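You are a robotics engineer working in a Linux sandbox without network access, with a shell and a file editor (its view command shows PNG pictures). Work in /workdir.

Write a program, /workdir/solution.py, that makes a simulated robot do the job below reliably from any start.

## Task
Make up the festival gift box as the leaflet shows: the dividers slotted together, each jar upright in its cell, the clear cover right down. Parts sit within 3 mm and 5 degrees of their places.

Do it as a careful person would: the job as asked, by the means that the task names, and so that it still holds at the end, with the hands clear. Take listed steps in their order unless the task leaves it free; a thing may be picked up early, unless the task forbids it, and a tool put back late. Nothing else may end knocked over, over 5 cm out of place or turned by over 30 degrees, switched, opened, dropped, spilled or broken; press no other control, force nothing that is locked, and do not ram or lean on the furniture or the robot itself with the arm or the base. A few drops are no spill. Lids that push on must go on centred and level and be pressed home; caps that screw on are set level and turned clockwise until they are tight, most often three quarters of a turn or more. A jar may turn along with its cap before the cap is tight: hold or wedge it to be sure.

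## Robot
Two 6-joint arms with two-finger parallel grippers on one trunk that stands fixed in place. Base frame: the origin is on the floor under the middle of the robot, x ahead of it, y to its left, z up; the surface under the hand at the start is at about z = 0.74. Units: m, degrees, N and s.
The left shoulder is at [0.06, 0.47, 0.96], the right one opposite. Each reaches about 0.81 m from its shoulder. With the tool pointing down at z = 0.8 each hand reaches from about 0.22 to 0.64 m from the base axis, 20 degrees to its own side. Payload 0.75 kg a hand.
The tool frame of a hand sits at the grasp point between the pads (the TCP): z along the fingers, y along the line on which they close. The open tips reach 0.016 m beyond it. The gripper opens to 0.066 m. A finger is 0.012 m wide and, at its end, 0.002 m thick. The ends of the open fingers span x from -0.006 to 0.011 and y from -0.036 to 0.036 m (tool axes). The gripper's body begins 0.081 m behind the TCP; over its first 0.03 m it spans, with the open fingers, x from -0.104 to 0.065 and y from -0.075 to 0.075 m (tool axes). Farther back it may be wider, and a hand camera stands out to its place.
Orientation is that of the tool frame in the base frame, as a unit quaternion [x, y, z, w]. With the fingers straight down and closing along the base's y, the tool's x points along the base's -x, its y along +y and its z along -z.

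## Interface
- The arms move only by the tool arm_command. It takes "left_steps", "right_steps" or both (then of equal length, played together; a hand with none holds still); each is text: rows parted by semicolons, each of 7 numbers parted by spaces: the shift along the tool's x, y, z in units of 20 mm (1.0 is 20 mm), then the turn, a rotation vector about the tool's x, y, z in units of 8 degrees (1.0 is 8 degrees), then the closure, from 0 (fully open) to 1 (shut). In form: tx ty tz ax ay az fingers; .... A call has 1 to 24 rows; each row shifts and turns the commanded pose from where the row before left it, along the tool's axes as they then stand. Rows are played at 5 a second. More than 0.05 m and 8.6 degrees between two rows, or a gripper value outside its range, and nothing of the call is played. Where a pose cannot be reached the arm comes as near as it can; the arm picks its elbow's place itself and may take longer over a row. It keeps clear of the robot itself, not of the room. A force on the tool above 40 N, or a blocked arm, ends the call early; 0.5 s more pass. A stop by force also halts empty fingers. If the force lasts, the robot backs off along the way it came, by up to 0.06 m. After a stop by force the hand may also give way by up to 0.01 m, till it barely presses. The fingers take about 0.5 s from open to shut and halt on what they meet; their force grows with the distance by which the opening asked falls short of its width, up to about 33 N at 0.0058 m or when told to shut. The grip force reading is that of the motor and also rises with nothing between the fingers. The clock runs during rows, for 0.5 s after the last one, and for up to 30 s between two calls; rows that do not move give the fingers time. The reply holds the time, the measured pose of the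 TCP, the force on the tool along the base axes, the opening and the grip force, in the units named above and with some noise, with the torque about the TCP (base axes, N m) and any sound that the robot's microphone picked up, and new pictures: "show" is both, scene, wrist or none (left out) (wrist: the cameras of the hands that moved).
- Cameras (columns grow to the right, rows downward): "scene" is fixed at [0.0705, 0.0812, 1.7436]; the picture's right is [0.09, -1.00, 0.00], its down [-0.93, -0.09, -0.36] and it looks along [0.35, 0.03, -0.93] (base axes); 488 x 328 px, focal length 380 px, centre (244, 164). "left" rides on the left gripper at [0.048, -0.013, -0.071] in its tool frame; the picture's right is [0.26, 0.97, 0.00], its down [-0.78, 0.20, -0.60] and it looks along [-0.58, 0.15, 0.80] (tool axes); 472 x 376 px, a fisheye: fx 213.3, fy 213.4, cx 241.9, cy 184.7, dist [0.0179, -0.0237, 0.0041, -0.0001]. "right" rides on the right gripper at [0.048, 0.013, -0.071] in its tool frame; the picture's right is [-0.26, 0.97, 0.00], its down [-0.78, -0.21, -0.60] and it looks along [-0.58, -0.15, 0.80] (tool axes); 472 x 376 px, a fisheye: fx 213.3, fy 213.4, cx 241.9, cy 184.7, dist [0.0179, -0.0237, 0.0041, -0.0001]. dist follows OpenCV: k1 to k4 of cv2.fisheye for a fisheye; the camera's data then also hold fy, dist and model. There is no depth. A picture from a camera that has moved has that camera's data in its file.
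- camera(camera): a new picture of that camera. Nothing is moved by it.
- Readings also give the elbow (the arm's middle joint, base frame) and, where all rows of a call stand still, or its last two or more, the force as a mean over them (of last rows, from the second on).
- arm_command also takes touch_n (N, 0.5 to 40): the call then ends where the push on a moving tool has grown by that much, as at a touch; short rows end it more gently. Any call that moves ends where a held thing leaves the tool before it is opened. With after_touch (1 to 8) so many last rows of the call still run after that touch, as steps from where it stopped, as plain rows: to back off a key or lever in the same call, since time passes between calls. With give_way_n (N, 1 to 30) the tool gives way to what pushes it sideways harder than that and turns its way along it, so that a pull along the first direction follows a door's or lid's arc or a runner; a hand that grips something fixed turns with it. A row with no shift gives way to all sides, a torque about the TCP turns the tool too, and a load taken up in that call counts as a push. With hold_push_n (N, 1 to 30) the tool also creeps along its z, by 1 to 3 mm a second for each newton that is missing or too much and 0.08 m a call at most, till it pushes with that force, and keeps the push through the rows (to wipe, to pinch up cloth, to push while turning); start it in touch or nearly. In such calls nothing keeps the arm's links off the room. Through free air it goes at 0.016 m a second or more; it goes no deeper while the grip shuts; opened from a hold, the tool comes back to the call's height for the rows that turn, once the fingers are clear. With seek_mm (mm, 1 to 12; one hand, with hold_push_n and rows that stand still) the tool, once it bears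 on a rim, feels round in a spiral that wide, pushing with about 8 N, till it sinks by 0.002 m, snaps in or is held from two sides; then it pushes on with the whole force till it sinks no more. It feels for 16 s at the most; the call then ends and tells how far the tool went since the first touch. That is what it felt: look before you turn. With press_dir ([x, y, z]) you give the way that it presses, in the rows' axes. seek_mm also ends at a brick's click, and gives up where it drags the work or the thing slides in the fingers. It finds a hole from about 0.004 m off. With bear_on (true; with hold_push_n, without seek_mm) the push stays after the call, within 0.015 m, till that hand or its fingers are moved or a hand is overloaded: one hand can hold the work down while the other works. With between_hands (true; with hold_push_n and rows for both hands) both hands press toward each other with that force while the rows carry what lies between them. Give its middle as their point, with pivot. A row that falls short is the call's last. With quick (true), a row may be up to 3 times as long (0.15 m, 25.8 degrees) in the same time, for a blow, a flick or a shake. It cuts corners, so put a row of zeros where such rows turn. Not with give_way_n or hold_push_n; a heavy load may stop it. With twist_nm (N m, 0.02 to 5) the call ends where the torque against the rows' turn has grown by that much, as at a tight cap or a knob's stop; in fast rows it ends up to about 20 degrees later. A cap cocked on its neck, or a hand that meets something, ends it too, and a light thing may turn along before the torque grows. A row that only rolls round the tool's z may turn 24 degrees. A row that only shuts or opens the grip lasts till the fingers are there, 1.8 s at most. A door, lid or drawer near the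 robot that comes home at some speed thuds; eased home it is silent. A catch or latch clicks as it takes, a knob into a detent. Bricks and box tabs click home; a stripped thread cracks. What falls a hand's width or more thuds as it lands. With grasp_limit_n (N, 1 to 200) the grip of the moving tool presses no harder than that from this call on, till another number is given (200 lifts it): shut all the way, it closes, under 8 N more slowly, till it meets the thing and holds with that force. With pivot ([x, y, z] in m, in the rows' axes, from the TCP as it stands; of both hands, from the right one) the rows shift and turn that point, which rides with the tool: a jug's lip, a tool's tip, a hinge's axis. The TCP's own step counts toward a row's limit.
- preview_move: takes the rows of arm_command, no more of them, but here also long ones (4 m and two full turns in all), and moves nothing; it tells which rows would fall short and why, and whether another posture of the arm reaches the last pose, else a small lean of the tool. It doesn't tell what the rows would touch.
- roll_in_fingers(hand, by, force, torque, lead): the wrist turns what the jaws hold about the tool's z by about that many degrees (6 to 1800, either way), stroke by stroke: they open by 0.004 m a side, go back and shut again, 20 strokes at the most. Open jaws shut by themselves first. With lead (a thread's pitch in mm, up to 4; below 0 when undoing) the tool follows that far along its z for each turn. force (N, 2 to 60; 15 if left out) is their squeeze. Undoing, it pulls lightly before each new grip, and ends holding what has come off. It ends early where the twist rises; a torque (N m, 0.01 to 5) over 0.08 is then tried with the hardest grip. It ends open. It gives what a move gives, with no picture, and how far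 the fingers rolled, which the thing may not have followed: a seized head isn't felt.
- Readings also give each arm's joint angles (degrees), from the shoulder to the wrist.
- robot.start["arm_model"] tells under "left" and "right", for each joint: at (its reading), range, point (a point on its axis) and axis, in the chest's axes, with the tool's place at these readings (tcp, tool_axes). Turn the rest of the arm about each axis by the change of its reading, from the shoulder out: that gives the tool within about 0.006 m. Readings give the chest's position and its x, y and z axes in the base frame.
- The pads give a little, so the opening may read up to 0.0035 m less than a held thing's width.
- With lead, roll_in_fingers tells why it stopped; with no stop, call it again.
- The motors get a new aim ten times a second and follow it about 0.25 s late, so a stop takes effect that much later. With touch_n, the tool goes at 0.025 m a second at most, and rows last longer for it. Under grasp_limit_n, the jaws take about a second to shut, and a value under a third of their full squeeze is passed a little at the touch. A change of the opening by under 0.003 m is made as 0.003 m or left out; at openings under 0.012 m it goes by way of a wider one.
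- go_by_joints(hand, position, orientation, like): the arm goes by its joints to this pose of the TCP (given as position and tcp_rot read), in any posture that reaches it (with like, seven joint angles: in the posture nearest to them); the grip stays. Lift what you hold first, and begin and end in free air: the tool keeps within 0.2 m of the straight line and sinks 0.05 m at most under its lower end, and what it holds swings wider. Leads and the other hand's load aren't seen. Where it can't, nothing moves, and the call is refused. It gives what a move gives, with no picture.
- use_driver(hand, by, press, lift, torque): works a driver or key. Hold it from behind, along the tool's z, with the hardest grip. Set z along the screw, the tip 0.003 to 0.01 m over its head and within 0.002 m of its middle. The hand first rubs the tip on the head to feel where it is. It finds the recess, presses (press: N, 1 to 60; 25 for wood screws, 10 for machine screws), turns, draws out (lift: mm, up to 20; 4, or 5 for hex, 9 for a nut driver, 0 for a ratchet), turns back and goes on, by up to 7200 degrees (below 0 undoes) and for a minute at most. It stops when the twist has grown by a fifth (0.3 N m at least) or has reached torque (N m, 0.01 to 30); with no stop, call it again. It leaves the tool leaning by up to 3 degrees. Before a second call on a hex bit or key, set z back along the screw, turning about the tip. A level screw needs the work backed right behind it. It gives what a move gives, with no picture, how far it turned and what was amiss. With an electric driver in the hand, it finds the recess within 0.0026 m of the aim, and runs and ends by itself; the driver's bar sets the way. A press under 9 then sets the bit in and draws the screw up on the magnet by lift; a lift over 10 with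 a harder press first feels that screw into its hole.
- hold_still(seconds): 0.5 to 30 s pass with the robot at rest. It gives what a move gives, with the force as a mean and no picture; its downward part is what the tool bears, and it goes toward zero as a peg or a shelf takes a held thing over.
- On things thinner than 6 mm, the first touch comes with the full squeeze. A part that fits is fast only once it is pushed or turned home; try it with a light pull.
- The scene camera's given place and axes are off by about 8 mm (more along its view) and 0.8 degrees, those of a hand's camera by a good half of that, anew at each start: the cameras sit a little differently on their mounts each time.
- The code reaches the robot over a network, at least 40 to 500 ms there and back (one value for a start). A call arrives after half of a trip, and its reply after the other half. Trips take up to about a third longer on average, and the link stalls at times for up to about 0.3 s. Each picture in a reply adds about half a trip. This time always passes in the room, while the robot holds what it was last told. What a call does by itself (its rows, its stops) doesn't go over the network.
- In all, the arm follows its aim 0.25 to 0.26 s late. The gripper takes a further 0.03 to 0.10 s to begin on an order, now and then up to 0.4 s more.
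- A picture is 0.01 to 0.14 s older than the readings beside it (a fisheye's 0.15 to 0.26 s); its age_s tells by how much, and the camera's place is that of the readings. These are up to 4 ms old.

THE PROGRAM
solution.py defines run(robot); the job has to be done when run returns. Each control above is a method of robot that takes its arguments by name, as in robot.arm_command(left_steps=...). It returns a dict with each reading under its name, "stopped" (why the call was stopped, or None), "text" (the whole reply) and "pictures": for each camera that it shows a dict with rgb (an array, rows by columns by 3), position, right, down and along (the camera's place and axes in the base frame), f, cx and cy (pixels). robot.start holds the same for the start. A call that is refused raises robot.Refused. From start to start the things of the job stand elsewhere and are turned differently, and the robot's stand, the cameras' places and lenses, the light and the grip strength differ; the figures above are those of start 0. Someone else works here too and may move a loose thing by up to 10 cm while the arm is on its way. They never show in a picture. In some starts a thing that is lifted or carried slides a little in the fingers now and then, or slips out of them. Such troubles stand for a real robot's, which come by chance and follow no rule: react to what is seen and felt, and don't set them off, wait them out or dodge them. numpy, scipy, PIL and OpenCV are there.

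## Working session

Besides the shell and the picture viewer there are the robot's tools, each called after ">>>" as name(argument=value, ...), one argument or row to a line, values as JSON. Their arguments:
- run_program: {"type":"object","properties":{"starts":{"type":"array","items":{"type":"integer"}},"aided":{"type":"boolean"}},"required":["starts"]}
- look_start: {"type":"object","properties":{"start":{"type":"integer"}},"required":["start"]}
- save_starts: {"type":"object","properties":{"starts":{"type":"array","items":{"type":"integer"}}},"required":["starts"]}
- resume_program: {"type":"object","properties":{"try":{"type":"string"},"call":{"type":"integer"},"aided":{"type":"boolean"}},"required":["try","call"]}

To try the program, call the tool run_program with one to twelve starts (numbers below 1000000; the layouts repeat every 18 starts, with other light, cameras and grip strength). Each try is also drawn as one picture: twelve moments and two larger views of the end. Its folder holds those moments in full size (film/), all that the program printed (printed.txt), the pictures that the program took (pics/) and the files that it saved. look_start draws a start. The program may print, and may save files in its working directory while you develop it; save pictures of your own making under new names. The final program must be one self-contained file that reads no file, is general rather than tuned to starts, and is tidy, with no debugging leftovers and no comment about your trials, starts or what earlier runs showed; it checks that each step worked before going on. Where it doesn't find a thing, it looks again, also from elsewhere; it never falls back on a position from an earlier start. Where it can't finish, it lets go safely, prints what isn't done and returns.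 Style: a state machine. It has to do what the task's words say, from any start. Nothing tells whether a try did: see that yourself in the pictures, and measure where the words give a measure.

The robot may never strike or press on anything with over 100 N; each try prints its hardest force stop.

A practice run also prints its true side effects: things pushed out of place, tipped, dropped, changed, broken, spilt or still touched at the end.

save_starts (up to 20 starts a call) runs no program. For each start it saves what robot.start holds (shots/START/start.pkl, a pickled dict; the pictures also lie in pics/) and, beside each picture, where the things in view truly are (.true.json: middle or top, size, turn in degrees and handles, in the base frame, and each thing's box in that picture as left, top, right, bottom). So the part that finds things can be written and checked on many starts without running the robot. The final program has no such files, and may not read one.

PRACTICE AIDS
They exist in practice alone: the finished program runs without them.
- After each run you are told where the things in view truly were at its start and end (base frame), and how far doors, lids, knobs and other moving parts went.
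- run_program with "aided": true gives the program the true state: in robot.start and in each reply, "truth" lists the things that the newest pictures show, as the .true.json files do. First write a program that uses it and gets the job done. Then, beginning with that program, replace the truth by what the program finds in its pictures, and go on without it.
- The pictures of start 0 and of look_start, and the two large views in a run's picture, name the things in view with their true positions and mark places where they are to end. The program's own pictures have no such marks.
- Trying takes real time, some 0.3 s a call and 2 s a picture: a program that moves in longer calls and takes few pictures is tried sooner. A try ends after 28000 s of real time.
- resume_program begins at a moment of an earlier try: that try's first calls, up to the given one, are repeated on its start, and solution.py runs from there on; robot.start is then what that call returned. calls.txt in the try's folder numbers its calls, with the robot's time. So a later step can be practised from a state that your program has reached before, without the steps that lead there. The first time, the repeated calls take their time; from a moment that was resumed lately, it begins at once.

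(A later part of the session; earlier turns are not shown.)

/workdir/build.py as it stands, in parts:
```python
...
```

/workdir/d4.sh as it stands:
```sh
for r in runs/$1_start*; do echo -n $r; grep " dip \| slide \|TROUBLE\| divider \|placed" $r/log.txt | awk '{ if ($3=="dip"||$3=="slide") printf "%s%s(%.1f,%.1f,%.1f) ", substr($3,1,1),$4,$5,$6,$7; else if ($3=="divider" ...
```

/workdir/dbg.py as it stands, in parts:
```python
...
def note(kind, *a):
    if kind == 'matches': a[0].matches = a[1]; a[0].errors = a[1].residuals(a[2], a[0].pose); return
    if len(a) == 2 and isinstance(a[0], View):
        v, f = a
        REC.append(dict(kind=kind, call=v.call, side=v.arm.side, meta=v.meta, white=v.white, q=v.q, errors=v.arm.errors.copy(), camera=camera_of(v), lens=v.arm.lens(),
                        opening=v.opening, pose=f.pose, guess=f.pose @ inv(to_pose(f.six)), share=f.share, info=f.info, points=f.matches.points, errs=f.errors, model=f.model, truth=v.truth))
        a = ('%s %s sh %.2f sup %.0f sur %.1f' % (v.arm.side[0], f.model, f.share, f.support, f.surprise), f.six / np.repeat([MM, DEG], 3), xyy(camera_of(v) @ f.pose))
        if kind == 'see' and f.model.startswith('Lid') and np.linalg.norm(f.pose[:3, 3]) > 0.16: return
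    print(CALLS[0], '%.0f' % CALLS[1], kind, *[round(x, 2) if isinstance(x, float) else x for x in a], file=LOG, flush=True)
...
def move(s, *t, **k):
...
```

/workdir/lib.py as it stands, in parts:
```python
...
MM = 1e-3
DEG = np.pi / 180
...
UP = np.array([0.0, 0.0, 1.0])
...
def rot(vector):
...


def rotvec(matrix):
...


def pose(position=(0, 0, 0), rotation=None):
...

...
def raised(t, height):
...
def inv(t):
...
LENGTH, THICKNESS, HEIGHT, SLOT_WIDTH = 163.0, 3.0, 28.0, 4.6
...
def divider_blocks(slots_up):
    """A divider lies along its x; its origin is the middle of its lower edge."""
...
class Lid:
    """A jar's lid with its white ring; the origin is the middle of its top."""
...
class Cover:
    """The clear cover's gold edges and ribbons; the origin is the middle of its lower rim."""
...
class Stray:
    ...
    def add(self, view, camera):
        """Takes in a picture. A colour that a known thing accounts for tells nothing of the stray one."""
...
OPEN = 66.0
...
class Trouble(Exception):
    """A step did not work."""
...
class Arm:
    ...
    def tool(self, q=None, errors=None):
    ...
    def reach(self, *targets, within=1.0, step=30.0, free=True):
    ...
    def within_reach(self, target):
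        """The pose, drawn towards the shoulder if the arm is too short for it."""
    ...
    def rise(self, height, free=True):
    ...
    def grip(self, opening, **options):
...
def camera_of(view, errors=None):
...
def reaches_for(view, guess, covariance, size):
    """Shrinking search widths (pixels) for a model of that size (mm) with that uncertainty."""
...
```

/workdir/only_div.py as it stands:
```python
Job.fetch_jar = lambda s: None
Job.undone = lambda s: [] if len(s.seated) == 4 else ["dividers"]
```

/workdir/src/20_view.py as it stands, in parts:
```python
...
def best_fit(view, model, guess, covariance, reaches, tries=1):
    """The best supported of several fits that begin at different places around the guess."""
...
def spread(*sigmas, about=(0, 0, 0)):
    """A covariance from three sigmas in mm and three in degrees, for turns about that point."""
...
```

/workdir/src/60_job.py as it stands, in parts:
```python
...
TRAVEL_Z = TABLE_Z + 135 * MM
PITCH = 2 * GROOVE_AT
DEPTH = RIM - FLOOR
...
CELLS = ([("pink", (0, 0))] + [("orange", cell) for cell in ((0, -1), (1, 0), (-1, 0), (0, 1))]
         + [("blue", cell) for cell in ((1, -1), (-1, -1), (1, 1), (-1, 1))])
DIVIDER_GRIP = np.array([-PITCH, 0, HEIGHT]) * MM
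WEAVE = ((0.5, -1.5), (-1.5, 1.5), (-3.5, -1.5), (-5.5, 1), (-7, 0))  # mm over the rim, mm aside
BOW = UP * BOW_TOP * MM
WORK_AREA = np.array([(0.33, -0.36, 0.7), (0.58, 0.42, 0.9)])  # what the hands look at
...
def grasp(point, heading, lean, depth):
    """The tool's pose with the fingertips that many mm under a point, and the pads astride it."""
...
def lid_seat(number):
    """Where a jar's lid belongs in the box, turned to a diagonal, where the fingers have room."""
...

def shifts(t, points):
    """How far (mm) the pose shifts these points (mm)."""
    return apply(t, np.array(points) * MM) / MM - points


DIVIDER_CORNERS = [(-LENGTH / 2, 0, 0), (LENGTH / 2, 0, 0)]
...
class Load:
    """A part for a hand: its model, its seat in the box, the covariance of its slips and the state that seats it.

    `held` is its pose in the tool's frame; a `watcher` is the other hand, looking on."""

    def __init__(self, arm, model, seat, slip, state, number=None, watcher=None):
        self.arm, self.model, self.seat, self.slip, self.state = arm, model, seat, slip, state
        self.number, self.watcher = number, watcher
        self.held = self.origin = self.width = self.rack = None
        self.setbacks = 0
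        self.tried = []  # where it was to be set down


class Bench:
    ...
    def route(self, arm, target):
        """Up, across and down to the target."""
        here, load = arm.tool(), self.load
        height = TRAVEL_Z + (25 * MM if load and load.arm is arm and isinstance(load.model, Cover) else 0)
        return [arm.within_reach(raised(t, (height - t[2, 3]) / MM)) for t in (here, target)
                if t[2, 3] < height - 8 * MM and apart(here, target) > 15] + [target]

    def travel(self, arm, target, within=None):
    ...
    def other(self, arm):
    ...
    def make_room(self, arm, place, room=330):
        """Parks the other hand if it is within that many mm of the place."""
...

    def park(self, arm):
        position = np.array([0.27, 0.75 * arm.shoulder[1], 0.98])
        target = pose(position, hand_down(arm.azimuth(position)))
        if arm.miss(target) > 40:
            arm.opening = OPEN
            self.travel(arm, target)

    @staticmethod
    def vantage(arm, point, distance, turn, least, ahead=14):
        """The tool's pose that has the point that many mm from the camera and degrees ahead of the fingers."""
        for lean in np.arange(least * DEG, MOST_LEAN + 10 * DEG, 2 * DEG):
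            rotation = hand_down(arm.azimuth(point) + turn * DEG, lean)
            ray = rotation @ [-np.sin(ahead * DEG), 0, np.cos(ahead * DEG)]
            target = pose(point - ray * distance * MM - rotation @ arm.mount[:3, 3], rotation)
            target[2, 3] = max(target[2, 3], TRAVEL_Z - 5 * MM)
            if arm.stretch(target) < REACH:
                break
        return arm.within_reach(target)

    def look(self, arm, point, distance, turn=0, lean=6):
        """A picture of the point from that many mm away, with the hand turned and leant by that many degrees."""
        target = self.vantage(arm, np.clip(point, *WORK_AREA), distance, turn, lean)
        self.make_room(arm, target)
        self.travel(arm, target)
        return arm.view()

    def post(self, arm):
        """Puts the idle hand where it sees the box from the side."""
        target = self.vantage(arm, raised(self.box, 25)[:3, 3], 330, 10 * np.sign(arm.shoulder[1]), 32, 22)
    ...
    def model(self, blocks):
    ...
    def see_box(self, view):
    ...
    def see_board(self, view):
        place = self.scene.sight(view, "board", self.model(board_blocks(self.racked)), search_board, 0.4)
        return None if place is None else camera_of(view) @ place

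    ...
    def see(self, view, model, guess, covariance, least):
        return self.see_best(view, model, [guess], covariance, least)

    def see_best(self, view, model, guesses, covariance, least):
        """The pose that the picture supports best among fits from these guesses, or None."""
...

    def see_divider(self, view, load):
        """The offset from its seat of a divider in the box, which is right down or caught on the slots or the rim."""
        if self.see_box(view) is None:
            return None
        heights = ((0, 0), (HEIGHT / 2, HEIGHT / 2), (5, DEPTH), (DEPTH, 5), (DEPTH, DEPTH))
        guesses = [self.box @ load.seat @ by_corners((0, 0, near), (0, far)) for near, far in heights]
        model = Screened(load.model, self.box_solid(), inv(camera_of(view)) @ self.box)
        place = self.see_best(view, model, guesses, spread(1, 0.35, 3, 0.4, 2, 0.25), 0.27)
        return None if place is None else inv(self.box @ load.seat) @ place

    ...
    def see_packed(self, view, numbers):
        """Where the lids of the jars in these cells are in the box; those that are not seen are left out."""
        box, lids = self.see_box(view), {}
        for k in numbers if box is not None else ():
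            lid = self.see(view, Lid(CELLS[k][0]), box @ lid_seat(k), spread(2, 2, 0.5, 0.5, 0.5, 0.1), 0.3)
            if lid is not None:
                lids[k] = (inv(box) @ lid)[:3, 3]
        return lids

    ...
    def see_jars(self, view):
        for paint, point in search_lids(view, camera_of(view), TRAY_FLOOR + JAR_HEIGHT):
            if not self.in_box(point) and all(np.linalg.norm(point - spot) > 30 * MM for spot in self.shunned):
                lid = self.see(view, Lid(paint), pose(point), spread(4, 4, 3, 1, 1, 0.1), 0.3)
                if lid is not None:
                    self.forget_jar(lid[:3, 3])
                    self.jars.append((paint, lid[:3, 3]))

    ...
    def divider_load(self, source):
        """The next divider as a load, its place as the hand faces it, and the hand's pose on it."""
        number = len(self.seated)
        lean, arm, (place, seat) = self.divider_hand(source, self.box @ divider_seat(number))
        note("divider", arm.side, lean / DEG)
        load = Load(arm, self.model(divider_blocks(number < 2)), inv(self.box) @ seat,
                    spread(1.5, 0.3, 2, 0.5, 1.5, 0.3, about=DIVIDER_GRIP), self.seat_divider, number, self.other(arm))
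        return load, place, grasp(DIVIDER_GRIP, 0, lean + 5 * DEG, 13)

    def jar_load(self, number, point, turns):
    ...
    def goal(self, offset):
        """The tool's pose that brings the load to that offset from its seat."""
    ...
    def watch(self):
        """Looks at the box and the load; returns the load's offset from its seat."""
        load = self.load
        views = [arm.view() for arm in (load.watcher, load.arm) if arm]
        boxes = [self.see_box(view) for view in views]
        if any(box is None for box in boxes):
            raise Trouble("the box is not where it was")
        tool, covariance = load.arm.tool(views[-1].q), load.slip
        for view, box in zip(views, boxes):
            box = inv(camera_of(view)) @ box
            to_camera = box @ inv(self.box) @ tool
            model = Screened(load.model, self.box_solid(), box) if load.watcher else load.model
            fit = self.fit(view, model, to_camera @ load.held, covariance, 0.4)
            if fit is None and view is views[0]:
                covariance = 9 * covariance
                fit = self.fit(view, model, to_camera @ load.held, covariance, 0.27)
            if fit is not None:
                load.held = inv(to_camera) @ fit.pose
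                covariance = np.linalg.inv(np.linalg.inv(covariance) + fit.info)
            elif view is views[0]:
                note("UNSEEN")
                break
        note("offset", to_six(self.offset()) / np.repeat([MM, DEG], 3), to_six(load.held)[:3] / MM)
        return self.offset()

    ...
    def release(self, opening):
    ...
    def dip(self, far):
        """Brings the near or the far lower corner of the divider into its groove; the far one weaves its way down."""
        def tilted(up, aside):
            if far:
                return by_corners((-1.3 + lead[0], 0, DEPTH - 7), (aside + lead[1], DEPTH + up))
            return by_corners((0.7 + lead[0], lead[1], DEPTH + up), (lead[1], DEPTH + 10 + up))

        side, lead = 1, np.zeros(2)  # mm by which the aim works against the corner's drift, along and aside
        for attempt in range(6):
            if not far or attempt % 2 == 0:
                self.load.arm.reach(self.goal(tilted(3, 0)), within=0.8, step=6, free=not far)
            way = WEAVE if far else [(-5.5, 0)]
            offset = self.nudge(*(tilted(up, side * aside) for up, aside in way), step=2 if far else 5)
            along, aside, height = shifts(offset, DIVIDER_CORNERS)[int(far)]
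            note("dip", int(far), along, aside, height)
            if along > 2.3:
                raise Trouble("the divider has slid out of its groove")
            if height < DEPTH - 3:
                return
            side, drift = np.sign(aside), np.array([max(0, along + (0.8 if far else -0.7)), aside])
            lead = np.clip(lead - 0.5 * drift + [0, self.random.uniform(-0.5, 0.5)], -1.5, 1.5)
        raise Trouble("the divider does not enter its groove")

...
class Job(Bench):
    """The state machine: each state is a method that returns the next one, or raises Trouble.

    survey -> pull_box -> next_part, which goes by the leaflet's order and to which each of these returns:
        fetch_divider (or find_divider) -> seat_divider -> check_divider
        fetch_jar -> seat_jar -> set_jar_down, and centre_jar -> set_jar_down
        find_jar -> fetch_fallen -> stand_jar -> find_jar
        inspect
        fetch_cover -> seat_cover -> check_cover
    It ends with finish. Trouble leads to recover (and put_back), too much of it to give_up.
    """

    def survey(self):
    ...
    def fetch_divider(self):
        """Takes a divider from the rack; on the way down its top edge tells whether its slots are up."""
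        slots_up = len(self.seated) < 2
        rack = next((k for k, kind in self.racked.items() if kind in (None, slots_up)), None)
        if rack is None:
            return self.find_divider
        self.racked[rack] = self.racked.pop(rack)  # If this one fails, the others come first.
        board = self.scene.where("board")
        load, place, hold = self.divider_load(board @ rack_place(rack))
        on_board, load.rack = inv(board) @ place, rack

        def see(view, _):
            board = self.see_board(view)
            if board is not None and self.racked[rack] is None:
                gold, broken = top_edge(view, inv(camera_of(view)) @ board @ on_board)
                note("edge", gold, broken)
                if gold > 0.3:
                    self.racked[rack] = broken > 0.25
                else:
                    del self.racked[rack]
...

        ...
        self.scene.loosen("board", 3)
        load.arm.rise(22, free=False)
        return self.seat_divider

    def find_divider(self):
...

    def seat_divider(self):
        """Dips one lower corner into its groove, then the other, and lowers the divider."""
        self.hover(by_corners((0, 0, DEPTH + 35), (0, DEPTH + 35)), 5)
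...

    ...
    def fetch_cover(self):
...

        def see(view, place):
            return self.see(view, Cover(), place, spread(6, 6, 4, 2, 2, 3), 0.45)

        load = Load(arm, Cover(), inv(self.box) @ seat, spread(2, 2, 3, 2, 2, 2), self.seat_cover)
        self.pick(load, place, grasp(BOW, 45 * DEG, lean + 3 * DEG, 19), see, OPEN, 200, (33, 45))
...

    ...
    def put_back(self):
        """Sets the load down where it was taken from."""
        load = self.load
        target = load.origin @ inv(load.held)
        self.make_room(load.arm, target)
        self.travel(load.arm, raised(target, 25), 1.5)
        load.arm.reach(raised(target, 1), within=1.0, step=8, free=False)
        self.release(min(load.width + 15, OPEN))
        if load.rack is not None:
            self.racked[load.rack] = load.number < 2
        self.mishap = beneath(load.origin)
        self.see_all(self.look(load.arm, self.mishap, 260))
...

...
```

View /workdir/v/a.png

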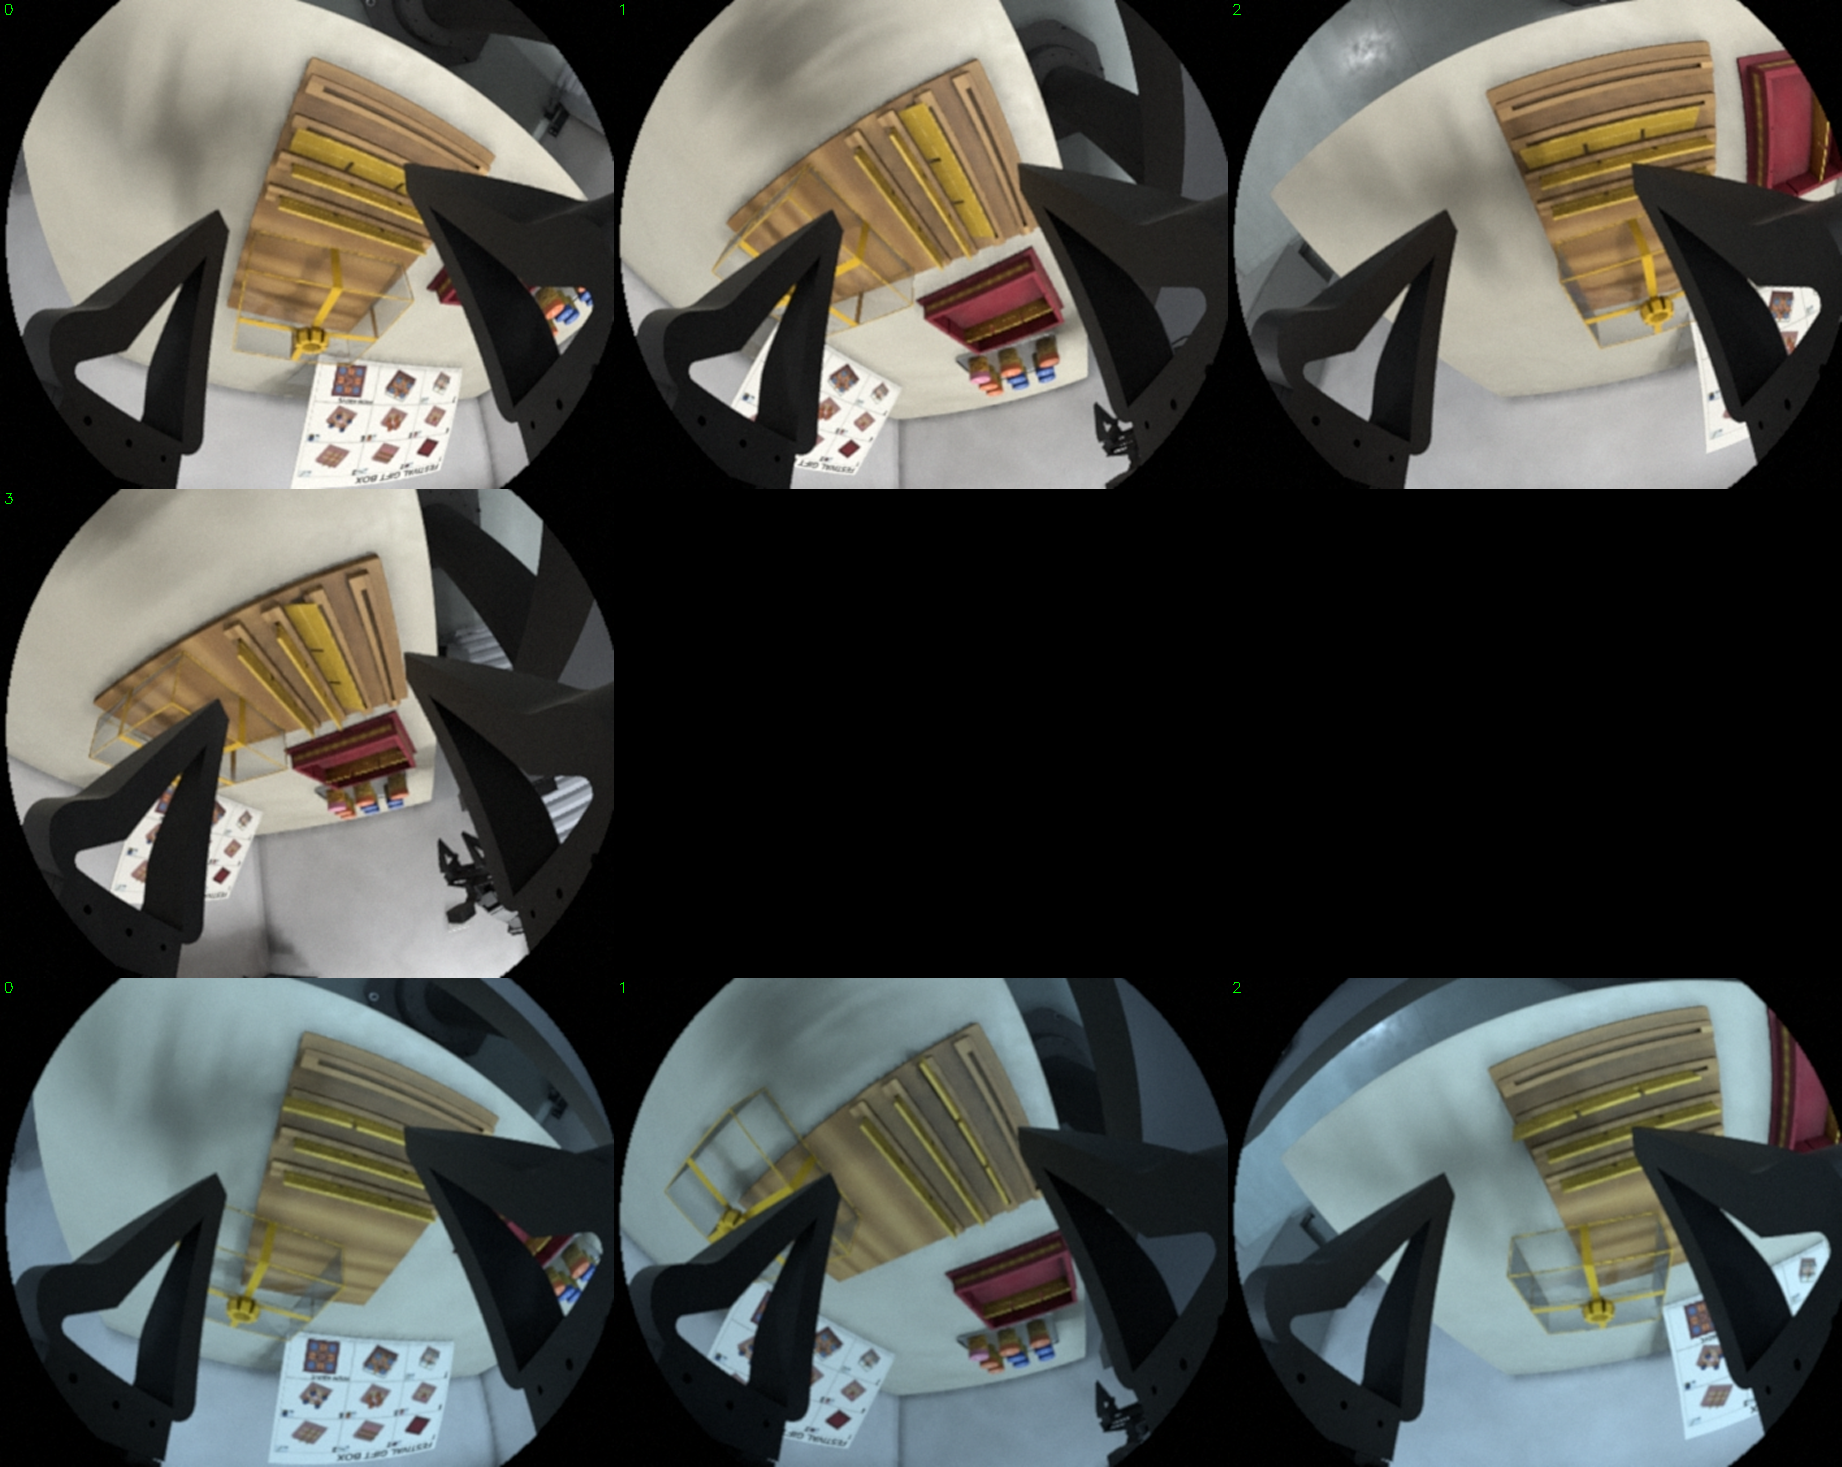

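```bash
cd /workdir && grep -n "self.see(\|self.see_best(\|self.fit(" src/60_job.py && python3 - <<'E'
p='src/60_job.py'; s=open(p).read()
def rep(a,b,n=1):
    global s
    assert s.count(a)==n,(a,s.count(a)); s=s.replace(a,b)

# one fit helper for any number of guesses
old=s[s.index('    @staticmethod\n    def fit(view, model, guess, covariance, least):'):s.index('    def see_divider(self, view, load):')]
rep(old,'''    @staticmethod
    def fit(view, model, guesses, covariance, least):
        """The best fit of a thing that is about at one of the guesses (in the camera's frame), or None."""
        fits = [best_fit(view, model, t, covariance, reaches_for(view, t, covariance, 60), 4) for t in guesses]
        note("sees", view, fits)
        fits = [fit for fit in fits if fit.share > least and fit.support > 12]
        return max(fits, key=lambda fit: fit.support - fit.surprise, default=None)

    def see(self, view, model, guesses, covariance, least):
        """The same with poses in the base frame."""
        fit = self.fit(view, model, [inv(camera_of(view)) @ guess for guess in guesses], covariance, least)
        return None if fit is None else camera_of(view) @ fit.pose

''')
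rep('self.see(view, Lid(CELLS[k][0]), box @ lid_seat(k), spread','self.see(view, Lid(CELLS[k][0]), [box @ lid_seat(k)], spread')
rep('self.see(view, Lid(paint), pose(point), spread','self.see(view, Lid(paint), [pose(point)], spread')
rep('self.see(view, Cover(), place, spread','self.see(view, Cover(), [place], spread')
s=s.replace('self.see_best(','self.see(')
rep('self.fit(view, model, to_camera @ load.held, covariance,','self.fit(view, model, [to_camera @ load.held], covariance,',2)
rep('search_board, 0.4)','search_board, 0.3)')

# carrying height
rep('''    `held` is its pose in the tool's frame; a `watcher` is the other hand, looking on."""

    def __init__(self, arm, model, seat, slip, state, number=None, watcher=None):
        self.arm, self.model, self.seat, self.slip, self.state = arm, model, seat, slip, state
        self.number, self.watcher = number, watcher
        self.held = self.origin = self.width = self.rack = None
        self.setbacks = 0
''','''    `held` is its pose in the tool's frame; a `watcher` is the other hand, looking on; `lift` is how much higher
    than an empty hand it travels."""

    def __init__(self, arm, model, seat, slip, state, number=None, watcher=None, lift=0):
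        self.arm, self.model, self.seat, self.slip, self.state = arm, model, seat, slip, state
        self.number, self.watcher, self.lift = number, watcher, lift
        self.held = self.origin = self.width = self.rack = None
        self.setbacks = 0
        self.swing = 0.0  # the angle by which it hangs down from the fingers
''')
rep('''(25 * MM if load and load.arm is arm and isinstance(load.model, Cover) else 0)''','''(load.lift * MM if load and load.arm is arm else 0)''')
rep('''spread(2, 2, 3, 2, 2, 2), self.seat_cover)''','''spread(2, 2, 3, 2, 2, 2), self.seat_cover, lift=25)''')
rep('''        load = Load(arm, self.model(divider_blocks(number < 2)), inv(self.box) @ seat,
                    spread(1.5, 0.3, 2, 0.5, 1.5, 0.3, about=DIVIDER_GRIP), self.seat_divider, number, self.other(arm))
        return load, place, grasp(DIVIDER_GRIP, 0, lean + 5 * DEG, 13)
''','''        load = Load(arm, self.model(divider_blocks(number < 2)), inv(self.box) @ seat, DIVIDER_SLIP,
                    self.carry_divider, number, watcher=self.other(arm), lift=60)
        return load, place, grasp(DIVIDER_GRIP, 0, lean + 5 * DEG, 15)
''')
rep('''DIVIDER_GRIP = np.array([-PITCH, 0, HEIGHT]) * MM
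''','''DIVIDER_GRIP = np.array([-PITCH, 0, HEIGHT]) * MM
DIVIDER_SLIP = spread(1.5, 0.3, 2, 0.5, 1.5, 0.3, about=DIVIDER_GRIP)
''')
rep('''        load.arm.rise(22, free=False)
        return self.seat_divider
''','''        load.arm.rise(22, free=False)
        return self.carry_divider
''',2)
rep('''def shifts(t, points):''','''def swung(angle):
    """How a divider moves when its far end swings down about the fingers."""
    return pose(DIVIDER_GRIP, rot([0, angle, 0])) @ pose(-DIVIDER_GRIP)


def shifts(t, points):''')
rep('''    def seat_divider(self):
''','''    def carry_divider(self):
        """Brings the divider high over the box, where it hangs clear even if it has swung down in the fingers."""
        load = self.load
        target = self.goal(pose())
        target[2, 3] = TRAVEL_Z + load.lift * MM
        self.travel(load.arm, load.arm.within_reach(target))
        self.post(load.watcher)
        view = load.watcher.view()
        self.see_box(view)
        place = load.arm.tool() @ load.held
        guesses = [place @ swung(angle) @ pose(-UP * 5 * MM) for angle in np.arange(0, 91, 10) * DEG]
        seen = self.see(view, load.model, guesses, spread(4, 2, 5, 1, 4, 1, about=DIVIDER_GRIP), 0.35)
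        swing = 0.0 if seen is None else rotvec((inv(place) @ seen)[:3, :3])[1]
        note("swing", None if seen is None else np.r_[swing / DEG, shifts(inv(place) @ seen, DIVIDER_GRIP / MM)])
        if swing < 15 * DEG:
            return self.seat_divider
        load.held = load.held @ pose(shifts(inv(place) @ seen, DIVIDER_GRIP / MM) * [MM, 0, MM])
        load.swing, load.state = swing, self.put_back
        raise Trouble("the divider has swung down in the fingers")

    def seat_divider(self):
''')
rep('''        """Sets the load down where it was taken from."""
        load = self.load
        target = load.origin @ inv(load.held)
        self.make_room(load.arm, target)
        self.travel(load.arm, raised(target, 25), 1.5)
        load.arm.reach(raised(target, 1), within=1.0, step=8, free=False)
        self.release(min(load.width + 15, OPEN))
        if load.rack is not None:
            self.racked[load.rack] = load.number < 2
''','''        """Sets the load down where it was taken from; a divider that hangs down is laid back over its far corner."""
        load = self.load
        angles = np.r_[np.arange(load.swing, 0, -15 * DEG), 0]
        targets = [load.origin @ pose(UP * MM - shifts(swung(angle), DIVIDER_CORNERS[1]) * MM) @ inv(load.held)
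                   for angle in angles]
        self.make_room(load.arm, targets[-1])
        self.travel(load.arm, raised(targets[0], 25), 1.5)
        load.arm.reach(*targets, within=1.0, step=8, free=False)
        self.release(min(load.width + 15, OPEN))
        if load.rack is not None:
            self.racked[load.rack] = None
''')
rep('''            if along > 2.3:
                raise Trouble("the divider has slid out of its groove")
            if height < DEPTH - 3:
                return
''','''            if height < DEPTH - 3 and along < 2.3:
                return
            if far and along >= 2.3:
                raise Trouble("the divider has slid out of its groove")
''')
rep('fetch_divider (or find_divider) -> seat_divider -> check_divider','fetch_divider (or find_divider) -> carry_divider -> seat_divider -> check_divider')
open(p,'w').write(s)
p='dbg.py'; s=open(p).read()
rep('''    if kind == 'matches':''','''    if kind == 'sees':
        for f in a[1] if len(a[1]) < 6 else sorted(a[1], key=lambda f: -f.support)[:2]: note('see', a[0], f)
        return
    if kind == 'matches':''')
open(p,'w').write(s)
E
cat > test_swing.py <<'E'
DONE = set()
_dl = Job.divider_load
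def divider_load(s, source):
    load, place, hold = _dl(s, source)
    if load.number not in DONE: hold = pose(UP * (7 + load.number) * MM) @ hold
    return load, place, hold
Job.divider_load = divider_load
_carry = Job.carry_divider
def carry_divider(s):
    load = s.load
    if load.number not in DONE:
        DONE.add(load.number); arm = load.arm
        arm.grip(0, grasp_limit_n=1); arm.rise(90); arm.robot.hold_still(seconds=1.0); arm.grip(0, grasp_limit_n=200)
        v = arm.view(); load.width = arm.width
        note('TESTSWING', load.number, arm.width, [(t['centre'], t['yaw'], t['tilt']) for t in v.truth if 'card' in t['name'] and t['centre'][2] > 0.77])
    return _carry(s)
Job.carry_divider = carry_divider
E
python3 build.py dbg.py only_div.py test_swing.py && python3 lint.py
```

```text
291:        return self.see_best(view, model, [guess], covariance, least)
295:        fits = [self.fit(view, model, inv(camera_of(view)) @ guess, covariance, least) for guess in guesses]
306:        place = self.see_best(view, model, guesses, spread(1, 0.35, 3, 0.4, 2, 0.25), 0.27)
311:        cover = self.see_best(view, Cover(), [t for t in guesses if t is not None], spread(8, 8, 8, 3, 3, 4), 0.45)
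318:            lid = self.see(view, Lid(CELLS[k][0]), box @ lid_seat(k), spread(2, 2, 0.5, 0.5, 0.5, 0.1), 0.3)
341:                lid = self.see(view, Lid(paint), pose(point), spread(4, 4, 3, 1, 1, 0.1), 0.3)
483:            fit = self.fit(view, model, to_camera @ load.held, covariance, 0.4)
486:                fit = self.fit(view, model, to_camera @ load.held, covariance, 0.27)
530:            lid = self.see_best(view, load.model, guesses, spread(5, 5, 3, 0.7, 0.7, 0.1), 0.3)
885:            return self.see(view, Cover(), place, spread(6, 6, 4, 2, 2, 3), 0.45)
914:            cover = self.see_best(view, load.model, guesses, spread(3, 3, 4, 3, 3, 2), 0.45)
unused local search_board _before
unused local masks view
undefined []
```

>>> run_program(
  starts=[1004,2009,2044,2035],
  aided=true,
)

```text
start 1004: the program ran to its end; ended at 332 s after 210 calls; force stops 0; side effects: none; picture: runs/039_start1004/film.png
truly, at the start (base frame, m): gift box middle [0.493, 0.009, 0.757], turned -91.0 degrees; card divider middle [0.268, -0.236, 0.764], turned -86.0 degrees; card divider middle [0.303, -0.233, 0.764], turned -86.0 degrees; card divider middle [0.337, -0.231, 0.764], turned -86.0 degrees; card divider middle [0.372, -0.228, 0.764], turned -86.0 degrees; aloo sev jar middle [0.402, 0.293, 0.77], turned -115.0 degrees; ratlami sev jar middle [0.471, 0.361, 0.77], turned -78.0 degrees; aloo sev jar middle [0.335, 0.361, 0.77], turned -91.0 degrees; ratlami sev jar middle [0.334, 0.225, 0.77], turned -104.0 degrees; gathiya jar middle [0.469, 0.213, 0.77], turned -82.0 degrees; ratlami sev jar middle [0.47, 0.293, 0.77], turned -80.0 degrees; aloo sev jar middle [0.334, 0.293, 0.77], turned -93.0 degrees; ratlami sev jar middle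 [0.402, 0.225, 0.77], turned -106.0 degrees; aloo sev jar middle [0.403, 0.361, 0.77], turned -69.0 degrees; clear cover middle [0.54, -0.306, 0.787], turned 88.0 degrees; jar tray middle [0.402, 0.293, 0.746], turned -90.0 degrees
truly, at the end (base frame, m): gift box middle [0.332, 0.037, 0.757], turned -90.0 degrees; card divider middle [0.332, 0.063, 0.759], turned -180.0 degrees; card divider middle [0.332, 0.01, 0.759], turned -180.0 degrees; card divider middle [0.305, 0.037, 0.759], turned -90.0 degrees; card divider middle [0.358, 0.037, 0.759], turned -90.0 degrees; aloo sev jar middle [0.402, 0.293, 0.77], turned -115.0 degrees; ratlami sev jar middle [0.471, 0.361, 0.77], turned -78.0 degrees; aloo sev jar middle [0.335, 0.361, 0.77], turned -91.0 degrees; ratlami sev jar middle [0.334, 0.225, 0.77], turned -104.0 degrees; gathiya jar middle [0.469, 0.213, 0.77], turned -82.0 degrees; ratlami sev jar middle [0.47, 0.293, 0.77], turned -80.0 degrees; aloo sev jar middle [0.334, 0.293, 0.77], turned -93.0 degrees; ratlami sev jar middle [0.402, 0.225, 0.77], turned -106.0 degrees; aloo sev jar middle [0.403, 0.361, 0.77], turned -69.0 degrees; clear cover middle [0.539, -0.306, 0.787], turned 88.0 degrees; divider board middle [0.416, -0.225, 0.749], turned -86.0 degrees
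The gift box is made up.
real 452 cpu 30

start 2009: the program ran to its end; ended at 446 s after 223 calls; force stops 0; side effects: none; picture: runs/039_start2009/film.png
truly, at the start (base frame, m): gift box middle [0.538, 0.042, 0.757], turned -92.0 degrees; card divider middle [0.327, -0.183, 0.764], turned -98.0 degrees; card divider middle [0.362, -0.188, 0.764], turned -98.0 degrees; card divider middle [0.397, -0.193, 0.764], turned -98.0 degrees; card divider middle [0.431, -0.198, 0.764], turned -98.0 degrees; aloo sev jar middle [0.444, 0.299, 0.77], turned -112.0 degrees; ratlami sev jar middle [0.508, 0.371, 0.77], turned -75.0 degrees; aloo sev jar middle [0.372, 0.364, 0.77], turned -88.0 degrees; ratlami sev jar middle [0.379, 0.228, 0.77], turned -101.0 degrees; gathiya jar middle [0.515, 0.235, 0.77], turned -64.0 degrees; ratlami sev jar middle [0.512, 0.303, 0.77], turned -77.0 degrees; aloo sev jar middle [0.376, 0.296, 0.77], turned -90.0 degrees; ratlami sev jar middle [0.447, 0.231, 0.77], turned -103.0 degrees; aloo sev jar middle [0.44, 0.367, 0.77], turned -66.0 degrees; clear cover middle [0.569, -0.27, 0.788], turned -16.0 degrees; divider board middle [0.476, -0.205, 0.749], turned -98.0 degrees
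truly, at the end (base frame, m): gift box middle [0.384, 0.037, 0.757], turned -89.0 degrees; card divider middle [0.383, 0.064, 0.759], turned -179.0 degrees; card divider middle [0.384, 0.011, 0.759], turned -179.0 degrees; card divider middle [0.357, 0.038, 0.759], turned -89.0 degrees; card divider middle [0.41, 0.038, 0.759], turned -89.0 degrees; aloo sev jar middle [0.444, 0.299, 0.77], turned -112.0 degrees; ratlami sev jar middle [0.508, 0.371, 0.77], turned -75.0 degrees; aloo sev jar middle [0.372, 0.364, 0.77], turned -88.0 degrees; ratlami sev jar middle [0.379, 0.228, 0.77], turned -101.0 degrees; gathiya jar middle [0.515, 0.235, 0.77], turned -64.0 degrees; ratlami sev jar middle [0.512, 0.303, 0.77], turned -77.0 degrees; aloo sev jar middle [0.376, 0.296, 0.77], turned -90.0 degrees; ratlami sev jar middle [0.447, 0.231, 0.77], turned -103.0 degrees; aloo sev jar middle [0.44, 0.367, 0.77], turned -66.0 degrees; clear cover middle [0.569, -0.27, 0.788], turned -16.0 degrees; divider board middle [0.476, -0.205, 0.749], turned -98.0 degrees
The gift box is made up.
real 580 cpu 33

start 2044: the program ran to its end; ended at 330 s after 216 calls; force stops 0; side effects: none; picture: runs/039_start2044/film.png
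truly, at the start (base frame, m): gift box middle [0.47, 0.041, 0.757], turned -81.0 degrees; card divider middle [0.278, -0.239, 0.764], turned -96.0 degrees; card divider middle [0.312, -0.243, 0.764], turned -96.0 degrees; card divider middle [0.347, -0.246, 0.764], turned -96.0 degrees; card divider middle [0.382, -0.25, 0.764], turned -96.0 degrees; aloo sev jar middle [0.386, 0.286, 0.77], turned -112.0 degrees; ratlami sev jar middle [0.45, 0.357, 0.77], turned -75.0 degrees; aloo sev jar middle [0.314, 0.35, 0.77], turned -88.0 degrees; ratlami sev jar middle [0.321, 0.214, 0.77], turned -101.0 degrees; gathiya jar middle [0.457, 0.221, 0.77], turned -64.0 degrees; ratlami sev jar middle [0.454, 0.289, 0.77], turned -77.0 degrees; aloo sev jar middle [0.318, 0.282, 0.77], turned -90.0 degrees; ratlami sev jar middle [0.389, 0.218, 0.77], turned -103.0 degrees; aloo sev jar middle [0.382, 0.353, 0.77], turned -66.0 degrees; clear cover middle [0.516, -0.245, 0.789], turned 77.0 degrees; jar tray middle [0.386, 0.286, 0.746], turned -87.0 degrees
truly, at the end (base frame, m): 
The gift box is made up.
real 460 cpu 31

start 2035: the program ran to its end; ended at 351 s after 222 calls; force stops 0; side effects: none; picture: runs/039_start2035/film.png
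truly, at the start (base frame, m): gift box middle [0.469, 0.044, 0.757], turned -90.0 degrees; card divider middle [0.285, -0.179, 0.764], turned -103.0 degrees; card divider middle [0.319, -0.186, 0.764], turned -103.0 degrees; card divider middle [0.353, -0.194, 0.764], turned -103.0 degrees; card divider middle [0.387, -0.202, 0.764], turned -103.0 degrees; aloo sev jar middle [0.421, 0.275, 0.77], turned -115.0 degrees; ratlami sev jar middle [0.489, 0.344, 0.77], turned -78.0 degrees; aloo sev jar middle [0.353, 0.343, 0.77], turned -91.0 degrees; ratlami sev jar middle [0.353, 0.207, 0.77], turned -104.0 degrees; gathiya jar middle [0.489, 0.208, 0.77], turned -67.0 degrees; ratlami sev jar middle [0.489, 0.276, 0.77], turned -80.0 degrees; aloo sev jar middle [0.353, 0.275, 0.77], turned -93.0 degrees; ratlami sev jar middle [0.421, 0.207, 0.77], turned -106.0 degrees; aloo sev jar middle [0.421, 0.343, 0.77], turned -69.0 degrees; clear cover middle [0.502, -0.228, 0.789], turned -103.0 degrees; jar tray middle [0.421, 0.275, 0.746], turned -90.0 degrees
truly, at the end (base frame, m): gift box middle [0.355, 0.049, 0.757], turned -84.0 degrees; card divider middle [0.352, 0.075, 0.759], turned -174.0 degrees; card divider middle [0.357, 0.023, 0.759], turned -174.0 degrees; card divider middle [0.328, 0.046, 0.759], turned -84.0 degrees; card divider middle [0.381, 0.051, 0.759], turned -84.0 degrees; aloo sev jar middle [0.421, 0.275, 0.77], turned -115.0 degrees; ratlami sev jar middle [0.489, 0.344, 0.77], turned -78.0 degrees; aloo sev jar middle [0.353, 0.343, 0.77], turned -91.0 degrees; ratlami sev jar middle [0.353, 0.207, 0.77], turned -104.0 degrees; gathiya jar middle [0.489, 0.208, 0.77], turned -67.0 degrees; ratlami sev jar middle [0.489, 0.276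, 0.77], turned -80.0 degrees; aloo sev jar middle [0.353, 0.275, 0.77], turned -93.0 degrees; ratlami sev jar middle [0.421, 0.207, 0.77], turned -106.0 degrees; aloo sev jar middle [0.421, 0.343, 0.77], turned -69.0 degrees; clear cover middle [0.503, -0.228, 0.789], turned -103.0 degrees; divider board middle [0.43, -0.212, 0.749], turned -103.0 degrees
The gift box is made up.
real 470 cpu 31
```

```bash
cd /workdir && grep -h "TESTSWING\| swing\|TROUBLE" runs/039_*/log.txt | cut -c1-200; sh d4.sh 039 | cut -c1-200
```

```text
42 96 TESTSWING 0 1.7 [([0.267, -0.238, 0.87], -87.0, 1)]
46 106 swing [-0.18  1.81 -2.02 -1.7 ]
89 165 TESTSWING 1 1.7 [([0.299, -0.237, 0.868], -87.0, 1)]
92 172 swing [ 4.45  0.02 -1.24 -0.17]
136 232 TESTSWING 2 1.7 [([0.337, -0.234, 0.867], -87.0, 179)]
138 237 swing [-0.1  -3.62 -1.58 -1.65]
178 290 TESTSWING 3 1.7 [([0.372, -0.232, 0.869], -87.0, 179)]
180 295 swing [-0.16 -1.86 -1.61 -1.05]
45 117 TESTSWING 0 1.8 [([0.33, -0.188, 0.872], -98.0, 1)]
49 129 swing [ 0.33  0.59 -1.53  1.45]
97 218 TESTSWING 1 1.8 [([0.361, -0.19, 0.871], -97.0, 1)]
100 226 swing [ 2.88  1.29 -0.52  0.46]
140 297 TESTSWING 2 1.8 [([0.398, -0.195, 0.872], -98.0, 180)]
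142 302 swing [-0.12 -2.64 -2.6  -0.66]
185 378 TESTSWING 3 1.8 [([0.431, -0.201, 0.871], -98.0, 180)]
187 384 swing [-0.24 -1.05 -2.16 -0.32]
48 104 TESTSWING 0 2.0 [([0.282, -0.183, 0.874], -103.0, 1)]
51 112 swing [ 0.08  0.19 -2.23  0.25]
107 190 TESTSWING 1 2.0 [([0.316, -0.189, 0.865], -104.0, 1)]
109 196 swing [ 0.35  0.58 -1.17  1.05]
154 257 TESTSWING 2 2.0 [([0.352, -0.198, 0.87], -104.0, 179)]
156 262 swing [-0.17 -4.21 -1.23 -0.92]
198 318 TESTSWING 3 2.0 [([0.389, -0.203, 0.876], -103.0, 180)]
200 322 swing [-0.2  -2.31 -1.82 -0.99]
43 95 TESTSWING 0 2.0 [([0.277, -0.242, 0.872], -97.0, 1)]
47 105 swing [ 0.54  1.55 -1.45  0.94]
90 161 TESTSWING 1 2.0 [([0.306, -0.244, 0.864], -97.0, 1)]
93 167 swing [ 0.3   0.88 -1.02  0.64]
139 228 TESTSWING 2 2.0 [([0.342, -0.245, 0.868], -97.0, 180)]
141 233 swing [-0.42 -2.14 -1.22 -0.65]
182 286 TESTSWING 3 2.0 [([0.383, -0.252, 0.87], -97.0, 180)]
184 291 swing [-0.51 -1.85 -1.14 -0.39]
runs/039_start1004
  [28 right]: d0(-0.1,0.1,22.9) d1(-0.9,0.2,22.8) 
  [74 right]: d0(1.6,-0.6,24.2) d1(-0.6,-0.3,26.2) 
  [121 right]: d0(-0.5,-0.6,24.7) d1(0.1,0.1,24.4) 
  [164 right]: d0(0.9,-0.8,24.3) d1(-0.4,0.4,22.5) 
runs/039_start2009
  [28 right]: d0(-0.2,-0.2,24.1) d1(-1.1,3.0,29.4) d1(-0.7,-0.5,23.1) 
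  [83 right]: d0(1.0,0.1,24.4) d1(-0.6,-0.1,23.4) 
  [126 right]: d0(0.9,-0.1,25.1) d1(-1.2,0.1,23.4) 
  [172 right]: d0(2.2,-0.5,28.7) d0(0.3,0.4,25.3) d1(-0.2,0.5,23.0) 
runs/039_start2035
  [30 right]: d0(2.2,0.9,27.1) d0(-0.2,-0.5,24.4) d1(-0.7,-0.2,23.3) 
  [93 right]: d0(1.0,0.8,22.4) d1(-0.6,-0.1,22.5) 
  [140 right]: d0(1.6,-1.1,22.9) d1(-0.2,-0.6,23.1) 
  [184 right]: d0(0.1,-0.6,23.4) d1(-0.3,-0.4,22.4) 
runs/039_start2044
  [26 right]: d0(1.4,0.5,25.4) d1(-0.2,-0.1,23.9) 
  [76 right]: d0(1.7,0.3,23.8) d1(-0.7,0.3,21.9) 
  [125 right]: d0(-0.7,0.0,24.4) d1(-0.4,0.1,23.2) 
  [169 right]: d0(0.3,0.0,24.3) d1(-0.4,0.8,19.6) 
```

```bash
cd /workdir && cat > test_swing.py <<'E'
DONE = set(); NOMINAL = {}
_dl = Job.divider_load
def divider_load(s, source):
    load, place, hold = _dl(s, source)
    if load.number not in DONE:
        NOMINAL[load.number] = hold
        lean = np.arccos(-hold[2, 2])
        hold = grasp(DIVIDER_GRIP, 0, min(lean + (25, 35, 45, 40)[load.number] * DEG, 52 * DEG), 8)
    return load, place, hold
Job.divider_load = divider_load
_carry = Job.carry_divider
def carry_divider(s):
    load = s.load
    if load.number not in DONE:
        DONE.add(load.number); arm = load.arm
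        arm.rise(130)
        y = load.held[1, 3]; load.held = inv(NOMINAL[load.number]); load.held[1, 3] = y
        arm.move(pose(arm.tool()[:3, 3], (load.origin @ inv(load.held))[:3, :3]))
        v = arm.view()
        note('TESTSWING', load.number, arm.width, [(t['centre'], t['yaw'], t['tilt']) for t in v.truth if 'card' in t['name'] and t['centre'][2] > 0.77])
    return _carry(s)
Job.carry_divider = carry_divider
E
python3 build.py dbg.py only_div.py test_swing.py
```

```text
(no output)
```

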